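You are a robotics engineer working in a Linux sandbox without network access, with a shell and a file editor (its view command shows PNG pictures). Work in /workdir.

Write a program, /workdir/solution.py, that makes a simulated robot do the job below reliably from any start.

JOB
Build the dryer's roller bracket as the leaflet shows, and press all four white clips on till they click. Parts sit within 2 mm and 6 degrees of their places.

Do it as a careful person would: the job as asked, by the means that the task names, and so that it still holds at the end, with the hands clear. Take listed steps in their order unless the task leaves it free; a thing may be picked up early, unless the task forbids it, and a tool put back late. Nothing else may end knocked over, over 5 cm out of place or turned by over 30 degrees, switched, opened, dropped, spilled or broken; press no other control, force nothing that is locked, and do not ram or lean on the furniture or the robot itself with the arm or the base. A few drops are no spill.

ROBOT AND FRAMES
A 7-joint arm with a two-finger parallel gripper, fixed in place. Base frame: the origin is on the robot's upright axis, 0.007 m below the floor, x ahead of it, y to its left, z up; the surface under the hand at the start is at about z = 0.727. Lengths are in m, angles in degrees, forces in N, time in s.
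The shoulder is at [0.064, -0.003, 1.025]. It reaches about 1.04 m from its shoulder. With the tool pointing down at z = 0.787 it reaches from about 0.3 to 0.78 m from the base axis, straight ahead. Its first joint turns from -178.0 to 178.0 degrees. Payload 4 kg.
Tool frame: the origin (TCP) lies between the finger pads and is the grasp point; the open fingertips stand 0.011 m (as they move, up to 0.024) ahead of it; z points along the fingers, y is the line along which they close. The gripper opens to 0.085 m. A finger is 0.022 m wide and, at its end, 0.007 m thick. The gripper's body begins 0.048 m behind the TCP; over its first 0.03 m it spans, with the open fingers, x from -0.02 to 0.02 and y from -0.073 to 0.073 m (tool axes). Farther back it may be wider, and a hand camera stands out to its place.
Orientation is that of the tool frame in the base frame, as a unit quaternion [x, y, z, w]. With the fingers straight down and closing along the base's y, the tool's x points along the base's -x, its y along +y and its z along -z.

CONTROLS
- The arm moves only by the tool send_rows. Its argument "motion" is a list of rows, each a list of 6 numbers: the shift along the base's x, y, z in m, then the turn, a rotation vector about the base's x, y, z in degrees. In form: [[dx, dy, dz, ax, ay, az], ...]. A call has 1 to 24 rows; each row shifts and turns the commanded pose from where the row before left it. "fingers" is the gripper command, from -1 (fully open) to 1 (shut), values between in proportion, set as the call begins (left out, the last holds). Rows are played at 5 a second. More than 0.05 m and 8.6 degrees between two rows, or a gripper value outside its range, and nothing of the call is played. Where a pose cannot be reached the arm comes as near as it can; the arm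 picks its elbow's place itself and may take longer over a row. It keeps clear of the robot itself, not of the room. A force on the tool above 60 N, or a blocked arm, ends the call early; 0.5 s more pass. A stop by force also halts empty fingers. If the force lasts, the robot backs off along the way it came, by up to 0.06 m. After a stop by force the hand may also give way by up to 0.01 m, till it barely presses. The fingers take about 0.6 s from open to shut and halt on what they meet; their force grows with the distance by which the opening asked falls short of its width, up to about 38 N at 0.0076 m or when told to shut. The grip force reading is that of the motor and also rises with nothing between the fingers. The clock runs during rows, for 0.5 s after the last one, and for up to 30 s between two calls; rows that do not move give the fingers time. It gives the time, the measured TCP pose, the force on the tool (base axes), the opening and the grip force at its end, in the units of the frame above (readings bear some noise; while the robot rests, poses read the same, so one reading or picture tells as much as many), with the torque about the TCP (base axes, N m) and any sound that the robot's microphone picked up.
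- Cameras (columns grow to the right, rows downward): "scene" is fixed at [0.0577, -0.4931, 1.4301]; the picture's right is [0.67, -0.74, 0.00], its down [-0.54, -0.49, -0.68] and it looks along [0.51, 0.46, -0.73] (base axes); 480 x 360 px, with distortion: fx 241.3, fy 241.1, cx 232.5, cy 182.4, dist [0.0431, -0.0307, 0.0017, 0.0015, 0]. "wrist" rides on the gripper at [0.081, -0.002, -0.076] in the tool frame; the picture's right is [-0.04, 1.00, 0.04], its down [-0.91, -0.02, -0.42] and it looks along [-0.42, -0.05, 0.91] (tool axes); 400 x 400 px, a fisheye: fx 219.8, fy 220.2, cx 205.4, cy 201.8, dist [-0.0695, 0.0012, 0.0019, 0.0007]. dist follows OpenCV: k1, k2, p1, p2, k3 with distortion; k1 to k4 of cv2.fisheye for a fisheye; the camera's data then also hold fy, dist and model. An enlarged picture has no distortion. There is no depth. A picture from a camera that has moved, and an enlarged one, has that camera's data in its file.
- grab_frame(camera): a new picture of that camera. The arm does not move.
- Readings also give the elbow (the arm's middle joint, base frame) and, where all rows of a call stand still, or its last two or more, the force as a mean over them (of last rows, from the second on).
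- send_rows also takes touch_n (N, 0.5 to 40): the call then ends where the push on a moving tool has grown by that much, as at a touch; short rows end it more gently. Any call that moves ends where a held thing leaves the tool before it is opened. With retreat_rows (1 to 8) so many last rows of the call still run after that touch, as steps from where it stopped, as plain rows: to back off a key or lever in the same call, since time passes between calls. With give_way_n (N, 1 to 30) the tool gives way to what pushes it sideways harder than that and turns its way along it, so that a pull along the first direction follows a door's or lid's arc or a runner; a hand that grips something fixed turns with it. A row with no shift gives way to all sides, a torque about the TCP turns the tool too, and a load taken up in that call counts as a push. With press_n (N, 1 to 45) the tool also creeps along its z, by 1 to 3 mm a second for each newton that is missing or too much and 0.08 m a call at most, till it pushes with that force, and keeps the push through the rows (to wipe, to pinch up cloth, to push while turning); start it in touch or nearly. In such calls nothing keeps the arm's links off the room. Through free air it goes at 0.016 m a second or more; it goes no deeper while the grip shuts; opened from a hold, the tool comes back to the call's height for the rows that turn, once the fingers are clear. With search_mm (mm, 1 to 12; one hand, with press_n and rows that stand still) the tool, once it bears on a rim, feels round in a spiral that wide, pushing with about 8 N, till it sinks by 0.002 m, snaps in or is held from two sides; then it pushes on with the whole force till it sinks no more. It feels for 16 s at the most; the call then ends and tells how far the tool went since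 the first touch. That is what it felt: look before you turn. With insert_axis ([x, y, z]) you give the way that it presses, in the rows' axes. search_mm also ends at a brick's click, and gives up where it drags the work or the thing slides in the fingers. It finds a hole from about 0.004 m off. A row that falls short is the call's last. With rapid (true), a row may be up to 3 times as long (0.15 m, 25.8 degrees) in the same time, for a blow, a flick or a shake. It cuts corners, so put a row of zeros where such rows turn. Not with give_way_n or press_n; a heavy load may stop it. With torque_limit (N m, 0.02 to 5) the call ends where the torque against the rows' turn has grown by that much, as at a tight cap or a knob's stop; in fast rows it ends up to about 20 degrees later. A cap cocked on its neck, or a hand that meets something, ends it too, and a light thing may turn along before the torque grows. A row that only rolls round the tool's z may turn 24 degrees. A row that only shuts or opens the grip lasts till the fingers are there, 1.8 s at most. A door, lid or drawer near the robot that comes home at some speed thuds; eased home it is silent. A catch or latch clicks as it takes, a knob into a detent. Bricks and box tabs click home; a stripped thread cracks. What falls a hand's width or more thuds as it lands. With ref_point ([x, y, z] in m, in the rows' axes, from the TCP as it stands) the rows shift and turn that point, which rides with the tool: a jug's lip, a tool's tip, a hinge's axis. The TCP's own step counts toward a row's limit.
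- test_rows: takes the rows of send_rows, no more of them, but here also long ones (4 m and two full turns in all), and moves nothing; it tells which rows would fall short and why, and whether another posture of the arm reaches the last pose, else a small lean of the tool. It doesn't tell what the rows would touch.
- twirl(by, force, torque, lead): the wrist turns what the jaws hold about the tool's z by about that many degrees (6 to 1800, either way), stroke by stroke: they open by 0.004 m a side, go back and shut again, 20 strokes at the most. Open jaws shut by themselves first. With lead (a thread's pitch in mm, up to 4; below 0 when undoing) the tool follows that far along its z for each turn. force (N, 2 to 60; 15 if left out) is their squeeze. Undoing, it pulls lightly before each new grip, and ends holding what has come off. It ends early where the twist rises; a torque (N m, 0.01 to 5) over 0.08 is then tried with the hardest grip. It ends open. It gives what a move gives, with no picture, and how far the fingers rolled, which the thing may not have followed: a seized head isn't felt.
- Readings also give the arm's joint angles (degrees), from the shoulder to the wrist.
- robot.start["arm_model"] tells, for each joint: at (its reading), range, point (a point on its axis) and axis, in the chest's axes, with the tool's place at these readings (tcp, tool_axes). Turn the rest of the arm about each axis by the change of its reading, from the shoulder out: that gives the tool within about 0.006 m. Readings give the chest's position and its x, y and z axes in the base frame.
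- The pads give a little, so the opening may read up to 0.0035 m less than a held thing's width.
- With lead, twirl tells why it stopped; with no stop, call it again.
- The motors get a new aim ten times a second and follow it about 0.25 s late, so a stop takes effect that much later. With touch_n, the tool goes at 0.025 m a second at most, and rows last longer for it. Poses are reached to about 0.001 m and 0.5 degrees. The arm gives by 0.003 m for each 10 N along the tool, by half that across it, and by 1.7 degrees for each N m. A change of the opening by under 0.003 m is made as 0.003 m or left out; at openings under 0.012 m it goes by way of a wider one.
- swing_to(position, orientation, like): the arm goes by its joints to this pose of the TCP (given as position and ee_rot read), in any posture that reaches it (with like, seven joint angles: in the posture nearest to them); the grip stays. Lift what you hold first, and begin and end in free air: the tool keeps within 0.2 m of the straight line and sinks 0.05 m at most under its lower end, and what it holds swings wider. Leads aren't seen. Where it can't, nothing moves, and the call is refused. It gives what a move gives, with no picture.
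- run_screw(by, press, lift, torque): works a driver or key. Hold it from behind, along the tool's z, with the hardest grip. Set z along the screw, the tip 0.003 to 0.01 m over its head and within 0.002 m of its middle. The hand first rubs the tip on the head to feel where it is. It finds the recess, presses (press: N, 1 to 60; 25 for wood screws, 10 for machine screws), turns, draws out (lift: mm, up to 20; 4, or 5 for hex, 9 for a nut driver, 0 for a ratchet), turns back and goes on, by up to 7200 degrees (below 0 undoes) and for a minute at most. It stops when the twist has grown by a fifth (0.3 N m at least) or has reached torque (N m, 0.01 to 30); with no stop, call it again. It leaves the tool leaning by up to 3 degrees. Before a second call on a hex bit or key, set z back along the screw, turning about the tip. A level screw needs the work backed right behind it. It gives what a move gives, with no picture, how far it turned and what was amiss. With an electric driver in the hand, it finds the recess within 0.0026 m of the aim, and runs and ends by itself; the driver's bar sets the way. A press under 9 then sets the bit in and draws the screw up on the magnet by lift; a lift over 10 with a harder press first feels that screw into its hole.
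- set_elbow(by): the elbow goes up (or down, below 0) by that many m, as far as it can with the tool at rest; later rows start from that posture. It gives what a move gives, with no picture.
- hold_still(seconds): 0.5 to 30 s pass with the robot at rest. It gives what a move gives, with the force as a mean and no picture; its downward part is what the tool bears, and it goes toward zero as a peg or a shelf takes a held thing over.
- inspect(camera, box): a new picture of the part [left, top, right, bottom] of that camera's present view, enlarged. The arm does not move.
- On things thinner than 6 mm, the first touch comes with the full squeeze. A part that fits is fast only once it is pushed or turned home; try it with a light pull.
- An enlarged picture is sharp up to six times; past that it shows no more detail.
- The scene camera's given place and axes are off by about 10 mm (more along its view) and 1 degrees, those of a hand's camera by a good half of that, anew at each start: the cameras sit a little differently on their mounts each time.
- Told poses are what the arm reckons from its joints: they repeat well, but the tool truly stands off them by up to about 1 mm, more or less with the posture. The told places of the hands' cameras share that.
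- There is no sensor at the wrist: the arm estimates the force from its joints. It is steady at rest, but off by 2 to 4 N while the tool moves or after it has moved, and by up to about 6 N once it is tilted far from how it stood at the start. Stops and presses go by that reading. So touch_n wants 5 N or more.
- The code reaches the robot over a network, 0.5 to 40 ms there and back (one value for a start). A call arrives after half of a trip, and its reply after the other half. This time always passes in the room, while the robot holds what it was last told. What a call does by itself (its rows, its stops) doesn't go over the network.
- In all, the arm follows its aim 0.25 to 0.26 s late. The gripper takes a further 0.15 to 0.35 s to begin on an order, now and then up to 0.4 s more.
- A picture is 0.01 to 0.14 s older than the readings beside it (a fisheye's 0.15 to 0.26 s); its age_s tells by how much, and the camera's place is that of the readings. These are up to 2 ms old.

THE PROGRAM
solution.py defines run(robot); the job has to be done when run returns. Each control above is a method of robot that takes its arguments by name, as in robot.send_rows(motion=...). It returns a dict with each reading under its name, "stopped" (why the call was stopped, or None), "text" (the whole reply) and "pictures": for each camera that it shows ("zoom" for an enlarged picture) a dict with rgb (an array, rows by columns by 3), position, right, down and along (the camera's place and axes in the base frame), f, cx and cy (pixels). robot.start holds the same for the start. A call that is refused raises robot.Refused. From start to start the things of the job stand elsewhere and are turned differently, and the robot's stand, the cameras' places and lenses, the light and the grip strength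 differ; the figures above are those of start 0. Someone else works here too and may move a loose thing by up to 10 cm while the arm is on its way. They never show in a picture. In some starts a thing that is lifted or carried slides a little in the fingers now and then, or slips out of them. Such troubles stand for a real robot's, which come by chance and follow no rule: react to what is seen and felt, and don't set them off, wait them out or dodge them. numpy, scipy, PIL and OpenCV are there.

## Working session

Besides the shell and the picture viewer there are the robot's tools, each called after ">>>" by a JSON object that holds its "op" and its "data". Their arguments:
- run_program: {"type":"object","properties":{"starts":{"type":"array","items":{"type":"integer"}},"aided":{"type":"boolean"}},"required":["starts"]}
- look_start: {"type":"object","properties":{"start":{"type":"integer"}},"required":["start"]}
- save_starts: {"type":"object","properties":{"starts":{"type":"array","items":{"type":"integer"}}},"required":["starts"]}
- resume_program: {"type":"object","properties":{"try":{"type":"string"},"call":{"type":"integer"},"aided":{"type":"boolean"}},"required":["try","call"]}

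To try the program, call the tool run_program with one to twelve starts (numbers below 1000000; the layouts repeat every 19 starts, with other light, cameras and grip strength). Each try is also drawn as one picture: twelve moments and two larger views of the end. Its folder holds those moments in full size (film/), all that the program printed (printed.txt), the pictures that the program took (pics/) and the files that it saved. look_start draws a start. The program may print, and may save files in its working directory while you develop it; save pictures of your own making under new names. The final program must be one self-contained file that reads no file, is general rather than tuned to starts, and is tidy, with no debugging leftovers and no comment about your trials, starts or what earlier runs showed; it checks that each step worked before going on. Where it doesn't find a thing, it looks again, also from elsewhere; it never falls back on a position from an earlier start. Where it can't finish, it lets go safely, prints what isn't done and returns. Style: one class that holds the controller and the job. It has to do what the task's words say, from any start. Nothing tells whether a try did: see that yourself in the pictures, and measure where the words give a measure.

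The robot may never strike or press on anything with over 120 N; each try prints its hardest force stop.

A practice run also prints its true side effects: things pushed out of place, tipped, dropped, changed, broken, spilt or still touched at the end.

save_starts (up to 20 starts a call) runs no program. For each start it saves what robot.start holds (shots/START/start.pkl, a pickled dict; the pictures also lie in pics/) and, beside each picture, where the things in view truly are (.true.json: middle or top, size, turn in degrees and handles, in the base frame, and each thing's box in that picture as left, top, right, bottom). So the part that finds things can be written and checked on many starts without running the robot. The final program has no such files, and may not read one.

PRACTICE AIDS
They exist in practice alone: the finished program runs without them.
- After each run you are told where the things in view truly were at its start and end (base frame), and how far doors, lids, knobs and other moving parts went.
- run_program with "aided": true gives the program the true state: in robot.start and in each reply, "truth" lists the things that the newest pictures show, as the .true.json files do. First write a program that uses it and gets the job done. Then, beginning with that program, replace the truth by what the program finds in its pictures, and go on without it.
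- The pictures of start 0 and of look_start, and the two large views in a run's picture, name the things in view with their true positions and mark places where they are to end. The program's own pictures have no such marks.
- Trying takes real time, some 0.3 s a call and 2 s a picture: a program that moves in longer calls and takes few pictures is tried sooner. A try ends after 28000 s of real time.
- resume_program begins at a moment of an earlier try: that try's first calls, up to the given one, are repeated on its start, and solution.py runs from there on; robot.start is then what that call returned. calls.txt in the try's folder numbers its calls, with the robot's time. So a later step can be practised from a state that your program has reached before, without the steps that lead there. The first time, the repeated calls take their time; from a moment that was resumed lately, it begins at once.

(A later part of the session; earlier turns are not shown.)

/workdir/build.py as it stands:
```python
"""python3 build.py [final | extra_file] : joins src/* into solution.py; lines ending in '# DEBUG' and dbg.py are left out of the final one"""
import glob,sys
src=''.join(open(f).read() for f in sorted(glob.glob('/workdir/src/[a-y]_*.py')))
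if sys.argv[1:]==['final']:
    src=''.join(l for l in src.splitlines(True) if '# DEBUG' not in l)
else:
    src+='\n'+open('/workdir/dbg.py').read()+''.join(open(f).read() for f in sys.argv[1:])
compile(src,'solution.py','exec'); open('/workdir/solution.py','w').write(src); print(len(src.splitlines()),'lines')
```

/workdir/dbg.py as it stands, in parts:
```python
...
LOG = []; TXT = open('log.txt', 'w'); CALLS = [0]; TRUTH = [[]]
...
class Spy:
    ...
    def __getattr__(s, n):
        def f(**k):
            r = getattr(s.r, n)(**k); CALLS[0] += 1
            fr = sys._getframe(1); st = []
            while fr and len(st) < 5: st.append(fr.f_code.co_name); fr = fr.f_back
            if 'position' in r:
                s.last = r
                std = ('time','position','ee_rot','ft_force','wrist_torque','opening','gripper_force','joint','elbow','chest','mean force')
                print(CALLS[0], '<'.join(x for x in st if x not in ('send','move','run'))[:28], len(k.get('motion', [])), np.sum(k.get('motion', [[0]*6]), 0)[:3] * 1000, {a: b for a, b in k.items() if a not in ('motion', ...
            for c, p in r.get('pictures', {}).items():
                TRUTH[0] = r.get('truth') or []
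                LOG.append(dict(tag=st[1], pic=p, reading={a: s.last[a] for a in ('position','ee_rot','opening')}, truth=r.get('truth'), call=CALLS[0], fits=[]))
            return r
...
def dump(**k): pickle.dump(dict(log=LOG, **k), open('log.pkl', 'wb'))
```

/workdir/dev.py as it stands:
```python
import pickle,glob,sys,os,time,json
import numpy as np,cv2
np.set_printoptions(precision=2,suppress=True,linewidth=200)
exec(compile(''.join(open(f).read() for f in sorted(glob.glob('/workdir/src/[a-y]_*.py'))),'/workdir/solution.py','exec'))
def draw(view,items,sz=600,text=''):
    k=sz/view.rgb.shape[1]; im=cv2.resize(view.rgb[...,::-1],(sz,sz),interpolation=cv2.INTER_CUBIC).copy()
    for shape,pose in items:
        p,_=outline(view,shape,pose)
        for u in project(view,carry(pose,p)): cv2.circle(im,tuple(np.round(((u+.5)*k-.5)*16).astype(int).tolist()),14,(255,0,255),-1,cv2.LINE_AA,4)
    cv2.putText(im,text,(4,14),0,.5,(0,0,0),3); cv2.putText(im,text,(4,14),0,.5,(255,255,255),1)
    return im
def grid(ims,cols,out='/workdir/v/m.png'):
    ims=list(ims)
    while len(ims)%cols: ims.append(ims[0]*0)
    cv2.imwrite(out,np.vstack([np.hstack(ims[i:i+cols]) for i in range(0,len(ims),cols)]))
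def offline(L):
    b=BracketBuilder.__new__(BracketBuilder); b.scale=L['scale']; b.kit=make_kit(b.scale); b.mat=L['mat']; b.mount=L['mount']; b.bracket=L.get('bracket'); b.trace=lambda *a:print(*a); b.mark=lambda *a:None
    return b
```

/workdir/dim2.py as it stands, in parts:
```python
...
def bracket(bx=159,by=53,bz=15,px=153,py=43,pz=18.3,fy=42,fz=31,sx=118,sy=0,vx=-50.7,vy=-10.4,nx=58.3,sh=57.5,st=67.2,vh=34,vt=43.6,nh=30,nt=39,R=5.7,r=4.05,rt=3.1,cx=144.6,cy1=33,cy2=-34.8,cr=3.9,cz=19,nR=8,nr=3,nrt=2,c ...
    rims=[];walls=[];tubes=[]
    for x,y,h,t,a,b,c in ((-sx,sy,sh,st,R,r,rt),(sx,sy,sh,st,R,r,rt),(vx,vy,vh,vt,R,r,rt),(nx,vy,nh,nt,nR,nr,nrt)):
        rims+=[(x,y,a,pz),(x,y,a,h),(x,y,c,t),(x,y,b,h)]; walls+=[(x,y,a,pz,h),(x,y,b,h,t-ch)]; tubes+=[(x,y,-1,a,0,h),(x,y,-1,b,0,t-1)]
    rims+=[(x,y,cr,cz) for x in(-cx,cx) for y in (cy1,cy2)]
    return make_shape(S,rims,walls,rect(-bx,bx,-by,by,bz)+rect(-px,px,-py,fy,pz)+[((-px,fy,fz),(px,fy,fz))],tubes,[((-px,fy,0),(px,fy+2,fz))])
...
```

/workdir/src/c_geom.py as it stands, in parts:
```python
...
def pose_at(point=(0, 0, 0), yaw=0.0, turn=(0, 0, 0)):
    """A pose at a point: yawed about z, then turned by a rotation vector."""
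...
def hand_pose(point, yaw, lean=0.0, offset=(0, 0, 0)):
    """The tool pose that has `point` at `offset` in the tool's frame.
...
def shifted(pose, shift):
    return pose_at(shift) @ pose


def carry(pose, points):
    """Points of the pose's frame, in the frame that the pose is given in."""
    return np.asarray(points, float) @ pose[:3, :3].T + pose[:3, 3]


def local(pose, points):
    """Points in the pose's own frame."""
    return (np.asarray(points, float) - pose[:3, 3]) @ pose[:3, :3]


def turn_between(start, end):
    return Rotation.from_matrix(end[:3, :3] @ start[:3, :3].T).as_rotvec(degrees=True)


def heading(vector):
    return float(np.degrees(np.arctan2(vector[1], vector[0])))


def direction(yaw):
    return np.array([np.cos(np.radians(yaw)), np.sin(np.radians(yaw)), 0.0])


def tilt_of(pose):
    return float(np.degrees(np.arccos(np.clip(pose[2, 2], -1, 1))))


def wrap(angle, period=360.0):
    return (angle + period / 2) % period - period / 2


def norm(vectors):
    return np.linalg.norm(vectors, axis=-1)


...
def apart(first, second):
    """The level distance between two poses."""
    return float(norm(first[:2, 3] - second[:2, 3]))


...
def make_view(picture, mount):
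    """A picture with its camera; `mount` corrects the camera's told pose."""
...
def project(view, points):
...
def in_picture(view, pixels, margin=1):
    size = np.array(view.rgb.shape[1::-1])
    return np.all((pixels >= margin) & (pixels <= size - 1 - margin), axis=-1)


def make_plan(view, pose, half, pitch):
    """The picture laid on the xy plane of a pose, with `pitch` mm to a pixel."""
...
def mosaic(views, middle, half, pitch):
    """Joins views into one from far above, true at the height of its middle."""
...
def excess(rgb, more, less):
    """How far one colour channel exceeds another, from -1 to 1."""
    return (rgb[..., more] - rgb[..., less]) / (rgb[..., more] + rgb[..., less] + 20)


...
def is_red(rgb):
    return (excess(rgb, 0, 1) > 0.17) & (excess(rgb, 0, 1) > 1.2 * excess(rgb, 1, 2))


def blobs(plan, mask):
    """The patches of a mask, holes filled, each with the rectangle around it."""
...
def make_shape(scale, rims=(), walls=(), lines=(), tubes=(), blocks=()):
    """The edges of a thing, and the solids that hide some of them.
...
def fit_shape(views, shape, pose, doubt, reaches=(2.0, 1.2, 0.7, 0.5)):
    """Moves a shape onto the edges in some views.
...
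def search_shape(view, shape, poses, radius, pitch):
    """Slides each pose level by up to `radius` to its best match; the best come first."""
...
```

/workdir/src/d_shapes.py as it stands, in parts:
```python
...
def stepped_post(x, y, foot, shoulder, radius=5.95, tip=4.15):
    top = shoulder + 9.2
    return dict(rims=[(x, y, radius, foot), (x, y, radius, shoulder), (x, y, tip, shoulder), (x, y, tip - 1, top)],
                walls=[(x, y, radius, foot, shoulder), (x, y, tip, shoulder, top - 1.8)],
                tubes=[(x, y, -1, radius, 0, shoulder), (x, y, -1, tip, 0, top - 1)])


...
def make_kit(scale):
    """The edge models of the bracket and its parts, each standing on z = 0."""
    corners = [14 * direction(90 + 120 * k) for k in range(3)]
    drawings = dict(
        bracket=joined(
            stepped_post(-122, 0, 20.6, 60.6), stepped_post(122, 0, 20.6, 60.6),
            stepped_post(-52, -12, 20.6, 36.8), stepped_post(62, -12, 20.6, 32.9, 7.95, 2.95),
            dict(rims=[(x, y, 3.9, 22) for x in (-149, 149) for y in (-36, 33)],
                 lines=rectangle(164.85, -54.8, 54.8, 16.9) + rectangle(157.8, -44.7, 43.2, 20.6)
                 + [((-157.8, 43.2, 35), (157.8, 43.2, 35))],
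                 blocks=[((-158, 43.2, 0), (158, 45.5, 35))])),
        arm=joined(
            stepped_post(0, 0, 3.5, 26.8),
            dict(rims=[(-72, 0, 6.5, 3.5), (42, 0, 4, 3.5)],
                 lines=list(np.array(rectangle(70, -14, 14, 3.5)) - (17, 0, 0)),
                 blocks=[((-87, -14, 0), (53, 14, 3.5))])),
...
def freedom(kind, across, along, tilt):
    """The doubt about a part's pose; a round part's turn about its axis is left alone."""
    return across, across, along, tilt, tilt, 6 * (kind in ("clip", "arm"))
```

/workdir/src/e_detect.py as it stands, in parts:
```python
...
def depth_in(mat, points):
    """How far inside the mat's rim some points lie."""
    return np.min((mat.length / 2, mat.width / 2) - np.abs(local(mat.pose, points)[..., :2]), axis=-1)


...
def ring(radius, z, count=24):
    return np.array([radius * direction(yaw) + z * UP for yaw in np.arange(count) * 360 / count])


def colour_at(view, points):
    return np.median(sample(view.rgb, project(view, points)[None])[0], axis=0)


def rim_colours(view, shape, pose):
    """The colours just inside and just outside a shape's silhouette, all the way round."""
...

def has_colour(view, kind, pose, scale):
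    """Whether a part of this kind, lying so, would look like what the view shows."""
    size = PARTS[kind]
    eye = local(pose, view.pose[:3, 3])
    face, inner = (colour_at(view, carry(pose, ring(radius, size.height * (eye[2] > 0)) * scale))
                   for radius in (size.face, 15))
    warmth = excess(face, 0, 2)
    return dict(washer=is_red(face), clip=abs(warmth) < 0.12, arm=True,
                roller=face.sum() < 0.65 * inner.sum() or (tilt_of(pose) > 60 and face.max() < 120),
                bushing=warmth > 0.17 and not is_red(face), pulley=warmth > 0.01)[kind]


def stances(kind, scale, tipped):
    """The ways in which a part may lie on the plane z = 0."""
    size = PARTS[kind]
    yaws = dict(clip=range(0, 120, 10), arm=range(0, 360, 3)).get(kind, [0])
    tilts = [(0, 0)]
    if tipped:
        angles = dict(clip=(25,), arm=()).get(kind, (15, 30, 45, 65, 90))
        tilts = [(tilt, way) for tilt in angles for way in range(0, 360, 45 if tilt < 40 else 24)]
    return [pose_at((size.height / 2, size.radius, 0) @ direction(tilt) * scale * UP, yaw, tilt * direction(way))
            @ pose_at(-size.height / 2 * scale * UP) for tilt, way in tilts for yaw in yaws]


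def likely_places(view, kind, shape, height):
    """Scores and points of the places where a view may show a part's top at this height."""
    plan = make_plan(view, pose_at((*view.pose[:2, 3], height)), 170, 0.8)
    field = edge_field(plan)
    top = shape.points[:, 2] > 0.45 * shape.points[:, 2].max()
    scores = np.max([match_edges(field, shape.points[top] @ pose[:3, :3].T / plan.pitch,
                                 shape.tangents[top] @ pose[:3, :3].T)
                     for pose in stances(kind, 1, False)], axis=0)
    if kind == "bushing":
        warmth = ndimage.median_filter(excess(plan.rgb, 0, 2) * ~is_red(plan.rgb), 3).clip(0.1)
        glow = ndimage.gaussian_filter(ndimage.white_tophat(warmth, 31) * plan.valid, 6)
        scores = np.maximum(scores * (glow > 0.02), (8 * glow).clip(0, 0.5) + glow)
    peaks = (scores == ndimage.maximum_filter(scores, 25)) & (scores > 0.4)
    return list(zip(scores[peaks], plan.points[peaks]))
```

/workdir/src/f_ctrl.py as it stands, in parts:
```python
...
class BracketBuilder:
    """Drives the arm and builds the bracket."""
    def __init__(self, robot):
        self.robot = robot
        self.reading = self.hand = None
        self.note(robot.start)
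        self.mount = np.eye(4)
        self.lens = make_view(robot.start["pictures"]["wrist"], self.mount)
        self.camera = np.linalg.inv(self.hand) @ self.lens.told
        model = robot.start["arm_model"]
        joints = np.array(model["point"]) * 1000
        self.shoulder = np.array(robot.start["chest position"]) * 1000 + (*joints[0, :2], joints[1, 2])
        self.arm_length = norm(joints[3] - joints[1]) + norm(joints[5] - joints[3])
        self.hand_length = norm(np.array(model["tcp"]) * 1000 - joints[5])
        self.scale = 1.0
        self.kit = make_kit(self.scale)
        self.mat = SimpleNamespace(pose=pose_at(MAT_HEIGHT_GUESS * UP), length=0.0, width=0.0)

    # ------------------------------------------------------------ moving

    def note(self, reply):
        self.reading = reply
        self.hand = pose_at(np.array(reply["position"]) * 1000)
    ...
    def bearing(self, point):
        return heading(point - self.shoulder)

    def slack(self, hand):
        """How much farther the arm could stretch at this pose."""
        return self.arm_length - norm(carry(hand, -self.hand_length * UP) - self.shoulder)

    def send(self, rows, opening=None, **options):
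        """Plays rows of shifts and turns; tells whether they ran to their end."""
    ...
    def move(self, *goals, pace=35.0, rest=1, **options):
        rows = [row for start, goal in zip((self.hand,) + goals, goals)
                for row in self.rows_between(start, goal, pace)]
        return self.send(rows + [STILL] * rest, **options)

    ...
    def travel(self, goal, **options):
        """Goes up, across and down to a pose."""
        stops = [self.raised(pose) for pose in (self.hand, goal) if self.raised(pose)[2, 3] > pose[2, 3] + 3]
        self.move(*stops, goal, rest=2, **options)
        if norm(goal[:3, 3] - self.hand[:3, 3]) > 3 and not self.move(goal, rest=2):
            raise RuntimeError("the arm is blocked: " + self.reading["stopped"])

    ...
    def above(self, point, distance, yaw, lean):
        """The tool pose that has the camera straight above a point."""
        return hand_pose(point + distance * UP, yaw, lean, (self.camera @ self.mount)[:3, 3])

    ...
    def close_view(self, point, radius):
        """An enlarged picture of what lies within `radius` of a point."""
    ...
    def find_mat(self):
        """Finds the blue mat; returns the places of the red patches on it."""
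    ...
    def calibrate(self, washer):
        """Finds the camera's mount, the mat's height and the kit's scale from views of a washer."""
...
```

```bash
cd /workdir && cat > src/b_const.py <<'E'
UP = np.array([0.0, 0.0, 1.0])
STILL = [0.0] * 6
EDGE_STEP = 1.2  # the change of contrast per pixel that counts as half an edge
FOUND, SURE = 0.45, 0.7  # shares of a model's outline that a picture has to show

MAT_HEIGHT_GUESS = 735.0
TRAVEL_HEIGHT = 88.0  # of the fingertips above the mat
FULL_OPENING = 85.0
FINGER_HALF_WIDTH = 11.0
FINGERTIPS = ((0, 13, 26, 43, 58, 72, 85), (24.0, 24.1, 23.7, 21.9, 19.2, 15.5, 10.8))  # opening: reach

# The kit's measures, to be multiplied by the scale that calibration finds.
MAT_THICKNESS = 12.0
MAT_LENGTH = 791.3
MAT_RIM = 4.0
PLATE_HEIGHT = 20.6
BRACKET_HALF = np.array([165.0, 55.0])
TIP_LENGTH = 9.2

# For each part: how high it is laid out on its peg, a radius at which its colour shows,
# its width in the grip, how far above its foot the fingertips then are, and the turn
# after which it looks the same again (0 if it is round).
PARTS = dict(
    arm=SimpleNamespace(radius=88.0, height=36.0, peg=8.0, face=11.0, width=12.0, bite=5.5, period=360),
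    roller=SimpleNamespace(radius=29.0, height=22.0, peg=0.0, face=25.0, width=58.0, bite=5.0, period=0),
    pulley=SimpleNamespace(radius=24.5, height=20.0, peg=0.0, face=22.5, width=49.0, bite=3.0, period=0),
    washer=SimpleNamespace(radius=13.5, height=2.4, peg=10.0, face=10.5, width=27.0, bite=-3.0, period=0),
    clip=SimpleNamespace(radius=17.0, height=6.0, peg=8.0, face=6.8, width=26.2, bite=0.0, period=120),
    bushing=SimpleNamespace(radius=10.5, height=12.0, peg=0.0, face=8.8, width=21.0, bite=2.0, period=0))

# Places on the bracket, whose y points to its flange, and heights of foot and shoulder.
POSTS = {
    "first shaft": SimpleNamespace(x=-122, y=0, foot=20.6, shoulder=60.6, radius=5.95, tip=4.15),
    "second shaft": SimpleNamespace(x=122, y=0, foot=20.6, shoulder=60.6, radius=5.95, tip=4.15),
    "pivot": SimpleNamespace(x=-52, y=-12, foot=20.6, shoulder=36.8, radius=5.95, tip=4.15),
    "stop pin": SimpleNamespace(x=62, y=-12, foot=20.6, shoulder=32.9, radius=7.95, tip=2.95),
    "stud": SimpleNamespace(x=20, y=-12, foot=36.2, shoulder=59.5, radius=5.95, tip=4.15)}

# The leaflet's steps: the part, where it goes, and the height of its foot there.
STEPS = (
    ("bushing", "first shaft", 20.6), ("bushing", "second shaft", 20.6), ("bushing", "pivot", 20.6),
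    ("arm", "stud", 32.7),
    ("washer", "first shaft", 32.6), ("washer", "second shaft", 32.6), ("washer", "stud", 36.2),
    ("roller", "first shaft", 35.0), ("roller", "second shaft", 35.0),
    ("pulley", "stud", 38.6),
    ("washer", "first shaft", 57.0), ("washer", "second shaft", 57.0),
    ("clip", "first shaft", 60.7), ("clip", "second shaft", 60.7), ("clip", "pivot", 36.9), ("clip", "stud", 59.6))

# Roll and lean of the hand, and where the washer then lies in the tool's frame.
CALIBRATION_VIEWS = (
    (0, 0, (50, 0, 150)), (0, 0, (0, 0, 80)), (-100, 0, (0, 0, 80)), (100, 0, (0, 0, 80)),
    (1, 0, (80, 0, 80)), (0, 0, (30, 60, 80)), (0, 0, (30, -60, 80)), (0, 28, (0, 0, 90)),
    (0, -18, (0, 0, 85)))

# Places to look down on, in the mat's frame, whose y points away from the robot.
NEAR_SURVEY = [(x, -170) for x in (-400, -200, 0, 200, 380)] + [(x, 30) for x in (340, 160, -20, -200, -390)]
FAR_SURVEY = [(-100, 210), (-350, 210), (-580, 30), (-580, -170)] + [(x, -350) for x in (-400, -180, 40, 260, 480)]
E
python3 - <<'E'
s=open('/workdir/src/d_shapes.py').read()
s=s.replace("top = shoulder + 9.2","top = shoulder + TIP_LENGTH")
s=s.replace('''            stepped_post(-122, 0, 20.6, 60.6), stepped_post(122, 0, 20.6, 60.6),
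            stepped_post(-52, -12, 20.6, 36.8), stepped_post(62, -12, 20.6, 32.9, 7.95, 2.95),
''','''            *(post for name, post in posts.items() if name != "stud"),
''').replace('''    drawings = dict(
''','''    posts = {name: stepped_post(**vars(post)) for name, post in POSTS.items()}
    drawings = dict(
        posts,
''').replace('6 * (kind in ("clip", "arm"))','6 * bool(PARTS[kind].period)')
s+='''

def stances(kind, scale, tipped):
    """The ways in which a part may lie on the plane z = 0."""
    size = PARTS[kind]
    yaws = range(0, size.period or 1, 2 if kind == "arm" else 10)
    tilts = [(0, 0)]
    if tipped:
        angles = dict(clip=(25,), arm=()).get(kind, (15, 30, 45, 65, 90))
        tilts = [(tilt, way) for tilt in angles for way in range(0, 360, 45 if tilt < 40 else 24)]
    return [pose_at((size.height / 2, size.radius, 0) @ direction(tilt) * scale * UP, yaw, tilt * direction(way))
            @ pose_at(-size.height / 2 * scale * UP) for tilt, way in tilts for yaw in yaws]


def fingertip(opening):
    return float(np.interp(opening, *FINGERTIPS))


def hand_boxes(width, gap):
    """Corner pairs of the room that the hand takes while it closes by `gap` a side onto a width."""
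    tip, inner, outer = fingertip(width), width / 2, width / 2 + gap
    half = np.array([[(-11, inner, -99), (11, outer + 8, tip)], [(-11, inner, -99), (11, outer + 15, tip - 18)],
                     [(-20, inner, -99), (20, outer + 32, tip - 38)], [(-38, -1, -250), (38, 73, -48)]])
    return np.vstack([half, np.sort(half * (1, -1, 1), axis=1)])
'''
open('/workdir/src/d_shapes.py','w').write(s)
s=open('/workdir/src/e_detect.py').read()
s=s[:s.index('def has_colour')]+'''def has_colour(view, kind, shape, pose, scale):
    """Whether a part of this kind, lying so, would have the colours that the view shows."""
    size = PARTS[kind]
    eye = local(pose, view.pose[:3, 3])
    face, inner = (colour_at(view, carry(pose, ring(radius, size.height * (eye[2] > 0)) * scale))
                   for radius in (size.face, 15))
    warmth = excess(face, 0, 2)
    dark_rim = face.sum() < 0.65 * inner.sum() or (tilt_of(pose) > 60 and face.max() < 120)
    if kind == "bushing":
        inside, outside = excess(rim_colours(view, shape, pose), 0, 2)
        return warmth > 0.17 and not is_red(face) and np.percentile(inside - outside, 30) > 0.05
    return dict(washer=is_red(face), clip=abs(warmth) < 0.12, roller=dark_rim, arm=warmth > 0.03,
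                pulley=warmth > 0.02 and not dark_rim)[kind]


'''+s[s.index('def likely_places'):].replace("scores > 0.4","scores > 0.33")
open('/workdir/src/e_detect.py','w').write(s)
s=open('/workdir/src/f_ctrl.py').read()
s=s.replace('''length=0.0, width=0.0)
''','''length=0.0, width=0.0)
        self.bracket = None
        self.fixtures = np.zeros((0, 3))  # points on the pegs and rails
        self.loose = []  # the parts that lie about
        self.done = []  # the steps whose parts were seen seated
''')
open('/workdir/src/f_ctrl.py','w').write(s)
E
cat > src/g_find.py <<'E'

    # ------------------------------------------------------------ finding

    def ground(self, points):
        """The height of the table, mat or plate under some points."""
        heights = self.level - MAT_THICKNESS * self.scale * (depth_in(self.mat, points) < -MAT_RIM)
        on_plate = np.all(np.abs(local(self.bracket, points)[..., :2]) < BRACKET_HALF * self.scale, axis=-1)
        return np.where(on_plate, self.level + PLATE_HEIGHT * self.scale, heights)

    def scenery(self, points):
        """How high the tub beside the mat and the leaflet behind it stand over some points."""
        x, y, _ = np.moveaxis(local(self.mat.pose, points), -1, 0)
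        tub = 60.0 * ((x > self.mat.length / 2 + 26) & (y > -self.mat.width / 2 - 20))
        return np.maximum(tub, (x > 70) * np.clip(1.7 * (y - self.mat.width / 2 - 10), 0, 280))

    def middle(self, kind, pose):
        return carry(pose, PARTS[kind].height / 2 * self.scale * UP)

    def seat(self, post, height):
        """The pose at a height on a post."""
        return self.bracket @ pose_at(np.array([POSTS[post].x, POSTS[post].y, height]) * self.scale)

    def mounted(self):
        """Shapes and poses of what is on the bracket."""
        return [(self.kit[kind], self.seat(post, height)) for kind, post, height in self.done]

    def identify(self, view, kind, point, radius, sharp_views=()):
        """The part of this kind that a view shows within `radius` of a point, or None."""
        shape, best = self.kit[kind], None
        lifts = {PARTS[kind].peg * self.scale} | (set() if sharp_views else {0.0})
        for tipped in (False, True):
            poses = [shifted(stance, (*point[:2], self.ground(point) + lift))
                     for lift in lifts for stance in stances(kind, self.scale, tipped)]
            if not poses or (best and best.score > SURE):
                break
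            for match in search_shape(view, shape, poses, radius, 2.0 if sharp_views else 0.8)[:6]:
                fit = fit_shape(sharp_views or [view], shape, match.pose, freedom(kind, 3, 4, 4))
                if fit.score > (best.score + 0.03 * tipped if best else FOUND) \
                        and has_colour(view, kind, shape, fit.pose, self.scale):
                    best = SimpleNamespace(kind=kind, pose=fit.pose, score=fit.score, failures=0)
        return best

    def spot(self, view, kind):
        """The parts of a kind in a view from above."""
        if kind == "arm":
            return [part for part in [self.identify(view, kind, view.pose[:3, 3], 130)] if part]
        size, places, found = PARTS[kind], [], []
        for floor in (size.peg, -MAT_THICKNESS):
            places += likely_places(view, kind, self.kit[kind], self.level + (floor + size.height) * self.scale)
        places = [point for _, point in sorted(places, key=lambda place: -place[0])]
        for index, point in enumerate(places):
            if all(norm((point - other)[:2]) > 12 for other in places[:index]) and not self.scenery(point) \
                    and in_picture(view, project(view, point + ring(0.7 * size.radius, 0))).all():
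                found.append(self.identify(view, kind, point, 12))
        return [part for part in found if part]

    def covers(self, kind, pose, part):
        """Whether a part's middle lies inside a thing, so that it can only be a detail of that."""
        x, y, _ = local(pose, self.middle(part.kind, part.pose)) / self.scale
        if kind == "arm":
            return abs(x + 17) < 70 and abs(y) < 14 and part.kind in ("arm", "bushing")
        return np.hypot(x, y) < 11

    def remember(self, parts):
        """Adds those parts to the loose ones that are neither known nor mounted."""
        for part in sorted(parts, key=lambda part: (part.kind != "arm", -part.score)):
            known = [(other.kind, other.pose) for other in self.loose]
            known += [(kind, self.seat(post, height)) for kind, post, height in self.done]
            if not any(self.covers(kind, pose, part) for kind, pose in known):
                self.loose.append(part)

    def look_down(self, point):
        """A view of the table around a point; None if the arm cannot get there."""
        goals = [self.above(point, 330, self.bearing(point), lean) for lean in (10, 25, 40)]
        goal = next((goal for goal in goals if self.slack(goal) > 20), None)
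        if goal is None or norm(goal[:2, 3] - self.shoulder[:2]) < 260:
            return None
        self.travel(goal)
        return self.close_view(point, 140)

    def measure_mat(self, views):
        """Takes the mat's place and size, and what stands on it, from views that cover it."""
        plan = make_plan(mosaic(views, self.mat.pose[:3, 3], 520, 1.5), self.mat.pose, 440, 1.0)
        blueness = excess(plan.rgb, 2, 0)
        blue = blueness > 0.5 * np.median(blueness[depth_in(self.mat, plan.points) > 0])
        mat = max(blobs(plan, ndimage.binary_opening(blue, iterations=2)), key=lambda blob: blob.area)
        self.trace("mat", mat.length, mat.width, "scale", self.scale * 330, mat.length / MAT_LENGTH * 330)  # DEBUG
        if abs(mat.length / MAT_LENGTH - self.scale) < 0.015:
            mat.pose = mat.pose @ pose_at(yaw=180 * (mat.pose[:3, 1] @ self.mat.pose[:3, 1] < 0))
            self.mat, self.scale = mat, mat.length / MAT_LENGTH
            self.kit = make_kit(self.scale)
        raised = ndimage.binary_opening((blueness < 0) & (depth_in(self.mat, plan.points) > 3), iterations=2)
        self.fixtures = plan.points[::3, ::3][raised[::3, ::3]] + 12 * UP

    def find_bracket(self, views):
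        whole = mosaic(views, self.mat.pose[:3, 3] + 19 * self.scale * UP, 520, 1.5)
        poses = [pose_at(self.mat.pose[:3, 3], yaw) for yaw in range(180)]
        fits = [fit_shape(views, self.kit["bracket"], match.pose @ pose_at(yaw=flip), (3, 3, 0.5, 0, 0, 2))
                for match in search_shape(whole, self.kit["bracket"], poses, 380, 2.0)[:3] for flip in (0, 180)]
        best = max(fits, key=lambda fit: fit.score)
        self.trace("bracket", best.pose[:3, 3], heading(best.pose[:3, 0]), np.array([f.score for f in fits]))  # DEBUG
        if best.score < 0.35:
            raise RuntimeError("the bracket was not found")
        self.bracket = best.pose

    def survey(self, places):
        """Looks the table over and finds the bracket and all loose parts anew."""
        views = [view for view in (self.look_down(carry(self.mat.pose, (x, y, 0))) for x, y in places) if view]
        self.measure_mat(views)
        self.find_bracket(views)
        start = carry(self.mat.pose, (0, 10 - self.mat.width / 2, 11 * self.scale))
        arm = self.identify(mosaic(views, start, 560, 1.5), "arm", start, 440, views)
        self.loose = []
        self.remember([arm] * bool(arm) + [part for view in views for kind in PARTS if kind != "arm"
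                                           for part in self.spot(view, kind)])
        for part in self.loose:
            if not PARTS[part.kind].peg:
                away = norm((self.fixtures - self.middle(part.kind, part.pose))[:, :2])
                self.fixtures = self.fixtures[away > PARTS[part.kind].radius + 0.5 * PARTS[part.kind].height]
        self.trace("loose", *[f"{p.kind[0]}{p.score * 100:.0f}" for p in self.loose])  # DEBUG

    def examine(self, part, yaw):
        """Looks straight down on a part from close; returns the view, or None if the part has gone."""
        size, point = PARTS[part.kind], self.middle(part.kind, part.pose)
        self.travel(min((self.raised(self.above(point, 0, turn, lean)) for lean in (0, 10, 20, 30)
                         for turn in (yaw, self.bearing(point))),
                        key=lambda hand: self.strain(hand) + abs(wrap(heading(hand[:3, 0]) - yaw)) / 10))
        view = self.close_view(point, size.radius + 22)
        seen = self.identify(view, part.kind, point, 20)
        self.mark(part.kind, seen, "examine")  # DEBUG
        if seen is None:
            return None
        part.pose, part.score = seen.pose, seen.score
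        return view

    def measure_post(self, name, hand):
        """Looks at a post from two sides and moves the bracket's pose onto it; tells whether it was seen."""
        post, views = POSTS[name], []
        point = self.seat(name, post.shoulder)[:3, 3]
        for side in (-50, 50):
            eye = point + pose_at(yaw=heading(hand[:3, 0]))[:3, :3] @ (40, side, 0)
            self.travel(self.raised(shifted(hand, eye - (hand @ self.camera @ self.mount)[:3, 3])))
            views.append(self.close_view(point, 20))
            views[-1].screens = self.mounted()
        starts = [self.bracket] + [search_shape(view, self.kit[name], [self.bracket], 7, 0.3)[0].pose for view in views]
        fit = max((fit_shape(views, self.kit[name], start, (2, 2, 1, 0, 0, 0), (1.2, 0.8, 0.5, 0.4))
                   for start in starts), key=lambda fit: fit.score)
        self.mark(name, fit, "post", self.bracket, 2)  # DEBUG
        if fit.score > 0.3:
            self.bracket = fit.pose
        return fit.score > 0.3
E
cat > src/h_pick.py <<'E'

    # ------------------------------------------------------------ choosing a grip

    def strain(self, hand):
        """A cost for how hard a pose is on the arm."""
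        roll = abs(wrap(heading(hand[:3, 1]) + 90 - self.bearing(hand[:3, 3])))
        short = max(28 - self.slack(hand), 0)
        return ((short / 8) ** 4 + (roll / 70) ** 2 + (max(roll - 115, 0) / 5) ** 2
                + ((180 - tilt_of(hand)) / 12) ** 2)

    def obstacles(self, point, but=None):
        """Points on the tops of what stands around a point."""
        steps = np.arange(-128, 129, 4.0)
        grid = point + np.array([(x, y, 0) for x in steps for y in steps]) @ self.mat.pose[:3, :3].T
        grid[:, 2] = self.ground(grid) + self.scenery(grid)
        things = [(self.kit[part.kind], part.pose) for part in self.loose if part is not but]
        things += self.mounted() + [(self.kit["bracket"], self.bracket)]
        points = np.vstack([grid, self.fixtures] + [carry(pose, shape.points) for shape, pose in things])
        return points[norm((points - point)[:, :2]) < 130]

    @staticmethod
    def crowding(hand, width, gap, obstacles):
        """A cost for how near the hand and its camera come to some points."""
        points = local(hand, obstacles)
        boxes = np.vstack([hand_boxes(width, gap), [[(30, -32, -150), (112, 32, -52)]]])
        aside = np.maximum(boxes[:, None, 0, :2] - points[:, :2], points[:, :2] - boxes[:, None, 1, :2]).max(axis=2)
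        room = np.maximum(aside, 3 * (points[:, 2] - boxes[:, None, 1, 2])).min(axis=1, initial=99)
        return float(np.sum(np.clip(5 - room, 0, None) ** 2))

    def grip_on(self, part, yaw, lean):
        """The tool's pose, in the part's frame, that takes the part across its middle."""
        size = PARTS[part.kind]
        bite = size.bite
        if tilt_of(part.pose) < 8:
            bite = max(bite, min(self.ground(part.pose[:3, 3]) - part.pose[2, 3], 0) + 0.2)
        back = 0.0 if size.period else np.clip(lean / 4, -5, 5)
        point = (bite + (FINGER_HALF_WIDTH - abs(back)) * abs(direction(lean)[1])) * UP
        if part.kind == "clip":
            point = point + 3.6 * self.scale * direction(90 - 2 * yaw)
        return hand_pose(point, yaw, lean, (-back, 0, fingertip(size.width * self.scale)))

    def best_turn(self, kind, seat, grip):
        """The seat, turned as the part's symmetry allows, that is easiest to reach with this grip."""
        turns = [seat @ pose_at(yaw=yaw) for yaw in range(0, 360, PARTS[kind].period or 15)]
        return min(turns, key=lambda turned: self.strain(turned @ grip))

    def plan_grip(self, part, seat):
        """The grip, and the gap beside each finger, that keep clearest and reach both part and seat."""
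        width = PARTS[part.kind].width * self.scale
        obstacles = self.obstacles(part.pose[:3, 3], part)
        if tilt_of(part.pose) < 8:
            obstacles = obstacles[obstacles[:, 2] > part.pose[2, 3] + (5 if PARTS[part.kind].peg else 3)]
        options = []
        for yaw in range(0, 360, 60 if part.kind == "clip" else 15):
            for lean in (-20, -10, 0, 5, 10, 15, 20, 26):
                grip = self.grip_on(part, yaw, lean)
                options.append((self.strain(part.pose @ grip)
                                + self.strain(self.best_turn(part.kind, seat, grip) @ grip), grip))
        best = SimpleNamespace(cost=np.inf)
        for strain, grip in sorted(options, key=lambda option: option[0]):
            for gap, risk in ((8, 0), (5, 1.5), (3, 5)):
                if strain + risk < best.cost:
                    cost = strain + risk + self.crowding(part.pose @ grip, width, gap, obstacles)
                    if cost < best.cost:
                        best = SimpleNamespace(cost=cost, grip=grip, gap=gap)
        return best

    # ------------------------------------------------------------ picking

    def settle(self, goal, tolerance, **options):
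        """Comes down onto a pose, and does so again while friction leaves the tool beside it."""
        arrived = self.move(goal, pace=12, rest=2, **options)
        for _ in range(5):
            if not arrived or (apart(goal, self.hand) < tolerance and abs(goal[2, 3] - self.hand[2, 3]) < 0.6):
                break
            arrived = self.move(shifted(goal, 3 * UP), goal, pace=3.1, rest=2)
        return arrived

    def withdraw(self):
        """Rises straight up to where the hand passes over everything."""
        self.move(self.raised(self.hand), pace=20)

    def holding(self, kind):
        return -4.5 < self.opening - PARTS[kind].width * self.scale < 3

    def hand_screen(self):
        return make_shape(1, blocks=hand_boxes(self.opening, 0)[[0, 1, 4, 5]]), self.hand

    def take(self, part, seat):
        """Picks a part up; returns the tool's pose in the part's frame, or None if that failed."""
        size, shape = PARTS[part.kind], self.kit[part.kind]
        width = size.width * self.scale
        from_above = self.examine(part, heading((part.pose @ self.plan_grip(part, seat).grip)[:3, 0]))
        if from_above is None:
            self.loose = [other for other in self.loose if other is not part]
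            self.look_for(part.kind, part.pose[:3, 3])
            return None
        plan = self.plan_grip(part, seat)
        self.travel(shifted(part.pose @ plan.grip, (size.height + 22) * UP), opening=width + 2 * plan.gap)
        view = self.close_view(self.middle(part.kind, part.pose), min(size.radius + 8, 55))
        view.screens = [self.hand_screen()]
        fit = max((fit_shape([from_above, view], shape, shifted(part.pose, lift * UP), freedom(part.kind, 2, 4, 6))
                   for lift in (0, -3, 3)), key=lambda fit: fit.score)
        self.mark(part.kind, fit, "hover", part.pose, 2)  # DEBUG
        if fit_shape([view], shape, fit.pose, freedom(part.kind, 0.3, 0.3, 1), (0.7,)).score < FOUND:
            return None
        part.pose = fit.pose if tilt_of(fit.pose) > 3 else pose_at(fit.pose[:3, 3], heading(fit.pose[:3, 0]))
        goal = part.pose @ plan.grip
        self.trace("grip cost", plan.cost, "gap", plan.gap, "lean", 180 - tilt_of(plan.grip), "slack", self.slack(goal))  # DEBUG
        self.move(shifted(goal, (size.height + 6) * UP))
        if self.settle(goal, 0.7, touch_n=8):
            grip = np.linalg.inv(part.pose) @ self.hand
            self.send([STILL] * 4, opening=max(width - 10, 0))
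            self.trace("closed", self.opening - width, self.reading["gripper_force"])  # DEBUG
            if self.holding(part.kind):
                self.loose = [other for other in self.loose if other is not part]
                self.move(shifted(self.hand, 12 * UP), pace=5, rest=0)
                self.withdraw()
                return shifted(grip, grip[:3, 1] * (grip[:3, 1] @ (plan.grip - grip)[:3, 3]))
            self.send([STILL] * 3, opening=width + 2 * plan.gap)
        self.withdraw()
        return None

    def look_for(self, kind, point):
        """Looks for parts of a kind around the place where one has gone missing."""
        view = self.look_down(np.r_[point[:2], self.level])
        self.remember(self.spot(view, kind) if view else [])

    def choose(self, kind):
        """The most promising loose part of a kind; surveys the table if none is known."""
        for places in (None, NEAR_SURVEY, NEAR_SURVEY + FAR_SURVEY):
            if places:
                self.survey(places)
            parts = [part for part in self.loose if part.kind == kind and part.failures < 3]
            if parts:
                return max(parts, key=lambda part: part.score - 0.2 * part.failures)
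        raise RuntimeError(f"no loose {kind} was found")

    def measure_grip(self, kind, grip):
        """The tool's pose in the frame of the part that it holds; None if the part is not seen there."""
        shape, pose = self.kit[kind], self.hand @ np.linalg.inv(grip)
        if kind == "arm":
            views = [self.close_view(carry(pose, (x * self.scale, 0, 3)), 28) for x in (-68, 36)]
        else:
            views = [self.close_view(self.middle(kind, pose), PARTS[kind].radius + 8)]
        for view in views:
            view.screens = [self.hand_screen()]
        fit = fit_shape(views, shape, pose, freedom(kind, 0.5, 0.05, 3))
        self.mark(kind, fit_shape(views, shape, pose, freedom(kind, 3, 3, 6)), "free", pose, 0)  # DEBUG
        self.mark(kind, fit, "held", pose, len(views))  # DEBUG
        return np.linalg.inv(fit.pose) @ self.hand if fit.score > FOUND else None
E
cat > src/i_place.py <<'E'

    # ------------------------------------------------------------ mounting

    def aim_at(self, kind, post, hand):
        """Measures the post that a part goes on, or both pins for the arm; tells whether they were seen."""
        if kind != "arm":
            return self.measure_post(post, hand)
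        if not self.measure_post("stop pin", hand):
            return False
        pin = self.seat("stop pin", 0)[:3, 3]
        if not self.measure_post("pivot", hand):
            return False
        pivot = self.seat("pivot", 0)
        self.bracket = pose_at(pivot[:3, 3], heading(pin - pivot[:3, 3])) @ np.linalg.inv(pivot) @ self.bracket
        return True

    def put_on(self, step, grip):
        """Lowers the held part onto its post and lets go."""
        kind, post, height = step
        width = PARTS[kind].width * self.scale
        turn = np.linalg.inv(self.seat(post, height)) @ self.best_turn(kind, self.seat(post, height), grip)
        if not self.aim_at(kind, post, self.seat(post, height) @ turn @ grip):
            raise RuntimeError("post not seen")
        shoulder = POSTS["pivot" if kind == "arm" else post].shoulder
        self.travel(self.seat(post, shoulder + TIP_LENGTH + 14) @ turn @ grip)
        grip = self.measure_grip(kind, grip)
        if grip is None:
            raise RuntimeError("part not seen in hand")
        self.settle(self.seat(post, shoulder + TIP_LENGTH + 2) @ turn @ grip, 0.25 if kind == "clip" else 0.8)
        if kind == "clip":
            return self.push_clip(step, turn, grip)
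        self.settle(self.seat(post, shoulder + 2) @ turn @ grip, 0.25, touch_n=8)
        tips = carry(grip, [(side, 0, fingertip(width)) for side in (-FINGER_HALF_WIDTH, FINGER_HALF_WIDTH)])
        goal = self.seat(post, height + 0.5 + max(1 - tips[:, 2].min(), 0)) @ turn @ grip
        drop = goal[2, 3] - self.hand[2, 3]
        arrived = self.move(shifted(self.hand, drop * UP), pace=5, rest=2, touch_n=8)
        self.trace("lowered", arrived, (self.hand - goal)[:3, 3], self.reading["ft_force"])  # DEBUG
        self.send([STILL] * 3, opening=width + 9)

    def push_clip(self, step, turn, grip):
        kind, post, height = step
        goal = self.seat(post, height) @ turn @ grip
        for force in (6, 15, 30, 45):
            self.send([STILL] * 8, press_n=force, insert_axis=[0, 0, -1])
            self.trace("press", force, (self.hand - goal)[:3, 3], self.reading["ft_force"], self.opening)  # DEBUG
            if "click" in self.reading["text"]:
                break
        self.send([STILL] * 8, press_n=1, insert_axis=[0, 0, -1])
        self.send([STILL] * 3, opening=PARTS[kind].width * self.scale + 9)

    def height_over_seat(self, step):
        """How far above its seat the step's part is seen on its post; None if it is not seen there."""
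        kind, post, height = step
        seat = self.seat(post, height)
        self.withdraw()
        self.send([STILL])
        view = self.close_view(self.middle(kind, seat), PARTS[kind].radius + 14)
        view.screens = self.mounted() + [self.hand_screen(), (self.kit[post], self.bracket)]
        fit = fit_shape([view], self.kit[kind], seat, freedom(kind, 0.05, 3, 3))
        self.mark(kind, fit, "seated", seat)  # DEBUG
        return (fit.pose - seat)[2, 3] if fit.score > FOUND else None

    def mount_part(self, step):
        kind, post, height = step
        for _ in range(6):
            self.trace("=====", step)  # DEBUG
            part = self.choose(kind)
            grip = self.take(part, self.seat(post, height))
            if grip is None:
                part.failures += 1
                continue
            self.put_on(step, grip)
            self.height_over_seat(step)
            return
        raise RuntimeError(f"the {kind} would not go on")

    def build(self):
        washers = self.find_mat()
        if not any(self.calibrate(washer) for washer in sorted(washers, key=lambda point: abs(norm((point - self.shoulder)[:2]) - 540))):
            raise RuntimeError("the camera could not be calibrated")
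        if (self.mat.pose[:3, 3] - self.shoulder) @ self.mat.pose[:3, 1] < 0:
            self.mat.pose = self.mat.pose @ pose_at(yaw=180)
        self.survey(NEAR_SURVEY)
        for step in STEPS:
            self.mount_part(step)
            self.done.append(step)
            self.checkpoint()  # DEBUG
E
cat >> dbg.py <<'E'
import copy, traceback
STATES = {}
def _mark(self, kind, fit, label, ref=None, n=1):
    if fit is None: return self.trace(label, kind, 'NONE')
    for e in LOG[len(LOG) - n:]: e['fits'] = [(kind, fit.pose, f"{label} {fit.score:.2f}")]
    if ref is None: self.trace(label, kind, fit.score, fit.pose[:3, 3], 'tilt', tilt_of(fit.pose))
    else:
        R = pose_at(yaw=heading(self.hand[:3, 0]))[:3, :3]
        self.trace(label, kind, fit.score, (fit.pose - ref)[:3, 3] @ R, np.round(turn_between(ref, fit.pose) @ R, 1))
def _checkpoint(self):
    STATES[CALLS[0]] = copy.deepcopy({k: v for k, v in vars(self).items() if k not in ('robot', 'reading', 'hand', 'kit')}); self.trace('checkpoint', CALLS[0])
BracketBuilder.mark = _mark; BracketBuilder.checkpoint = _checkpoint
def run(robot):
    b = BracketBuilder(Spy(robot))
    try: b.build(); print('built', round(b.reading['time']))
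    except Exception as e: print(len(b.done), repr(e)); print(traceback.format_exc(), file=TXT, flush=True)
    finally: dump(mount=b.mount, mat=b.mat, scale=b.scale, bracket=b.bracket, truth=robot.start.get('truth'), states=STATES)
E
cat > show.py <<'E'
"""show.py RUN idx-expr|label cols size"""
from dev import *
L=pickle.load(open(glob.glob('runs/'+sys.argv[1])[0]+'/log.pkl','rb')); kit=make_kit(L['scale']); d=L['log']
idx=eval(sys.argv[2]) if not sys.argv[2].isalpha() else [i for i,e in enumerate(d) if e['fits'] and e['fits'][0][2].startswith(sys.argv[2])]
raw=len(sys.argv)>5
grid([draw(make_view(d[i]['pic'],L['mount']),[] if raw else [(kit[k],p) for k,p,_ in d[i]['fits']],int(sys.argv[4]),f"{i} "+(d[i]['fits'][0][2] if d[i]['fits'] else d[i]['tag'])) for i in idx],int(sys.argv[3]))
E
python3 build.py
```

```text
1169 lines
```

>>> {"op": "run_program", "data": {"starts": [0], "aided": true}}

```text
start 0: the program ran to its end; ended at 654 s after 489 calls; force stops 0; side effects: none; picture: runs/010_start0/film.png
truly, at the start (base frame, m): dryer roller bracket middle [0.695, 0.145, 0.773], turned -92.0 degrees; bronze bushing middle [0.458, 0.371, 0.733], turned -18.0 degrees; red fiber washer middle [0.535, 0.36, 0.75], turned 86.0 degrees; black drum roller middle [0.457, 0.5, 0.738], turned -71.0 degrees; red fiber washer middle [0.534, 0.426, 0.75], turned -88.0 degrees; bronze bushing middle [0.576, 0.04, 0.745], turned -29.0 degrees; red fiber washer middle [0.543, -0.048, 0.75], turned 85.0 degrees; black drum roller middle [0.6, -0.198, 0.75], turned -72.0 degrees; red fiber washer middle [0.543, -0.112, 0.75], turned 94.0 degrees; bronze bushing middle [0.594, 0.478, 0.745], turned 43.0 degrees; idler arm middle [0.547, 0.15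, 0.765], turned 103.0 degrees; red fiber washer middle [0.536, 0.292, 0.75], turned -72.0 degrees; yellow idler pulley middle [0.466, 0.237, 0.737], turned 70.0 degrees; white retaining clip middle [0.601, 0.425, 0.75], turned -73.0 degrees; white retaining clip middle [0.61, -0.106, 0.75], turned -82.0 degrees; white retaining clip middle [0.529, 0.491, 0.75], turned -83.0 degrees
truly, at the end (base frame, m): dryer roller bracket middle [0.696, 0.146, 0.773], turned -92.0 degrees; red fiber washer middle [0.7, 0.265, 0.796], turned 68.0 degrees; black drum roller middle [0.7, 0.265, 0.785], turned -73.0 degrees; red fiber washer middle [0.692, 0.027, 0.796], turned 83.0 degrees; black drum roller middle [0.692, 0.027, 0.785], turned -13.0 degrees; idler arm middle [0.687, 0.142, 0.791], turned -93.0 degrees; yellow idler pulley middle [0.686, 0.125, 0.789], turned 57.0 degrees; white retaining clip middle [0.695, 0.026, 0.803], turned -94.0 degrees; white retaining clip middle [0.704, 0.265, 0.803], turned -91.0 degrees; white retaining clip middle [0.69, 0.125, 0.804], turned -92.0 degrees; white retaining clip middle [0.69, 0.197, 0.782], turned -93.0 degrees; dryer parts board middle [0.651, 0.159, 0.741], turned -89.0 degrees; leaflet middle [0.926, -0.189, 0.86], turned -89.0 degrees; white guest towel middle [1.075, 0.237, 0.847], its own corners [[1.056, 0.285, 0.724], [1.069, 0.098, 0.823], [1.093, 0.144, 0.734], [1.077, 0.362, 0.742]], 17% lying open
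built 654
```

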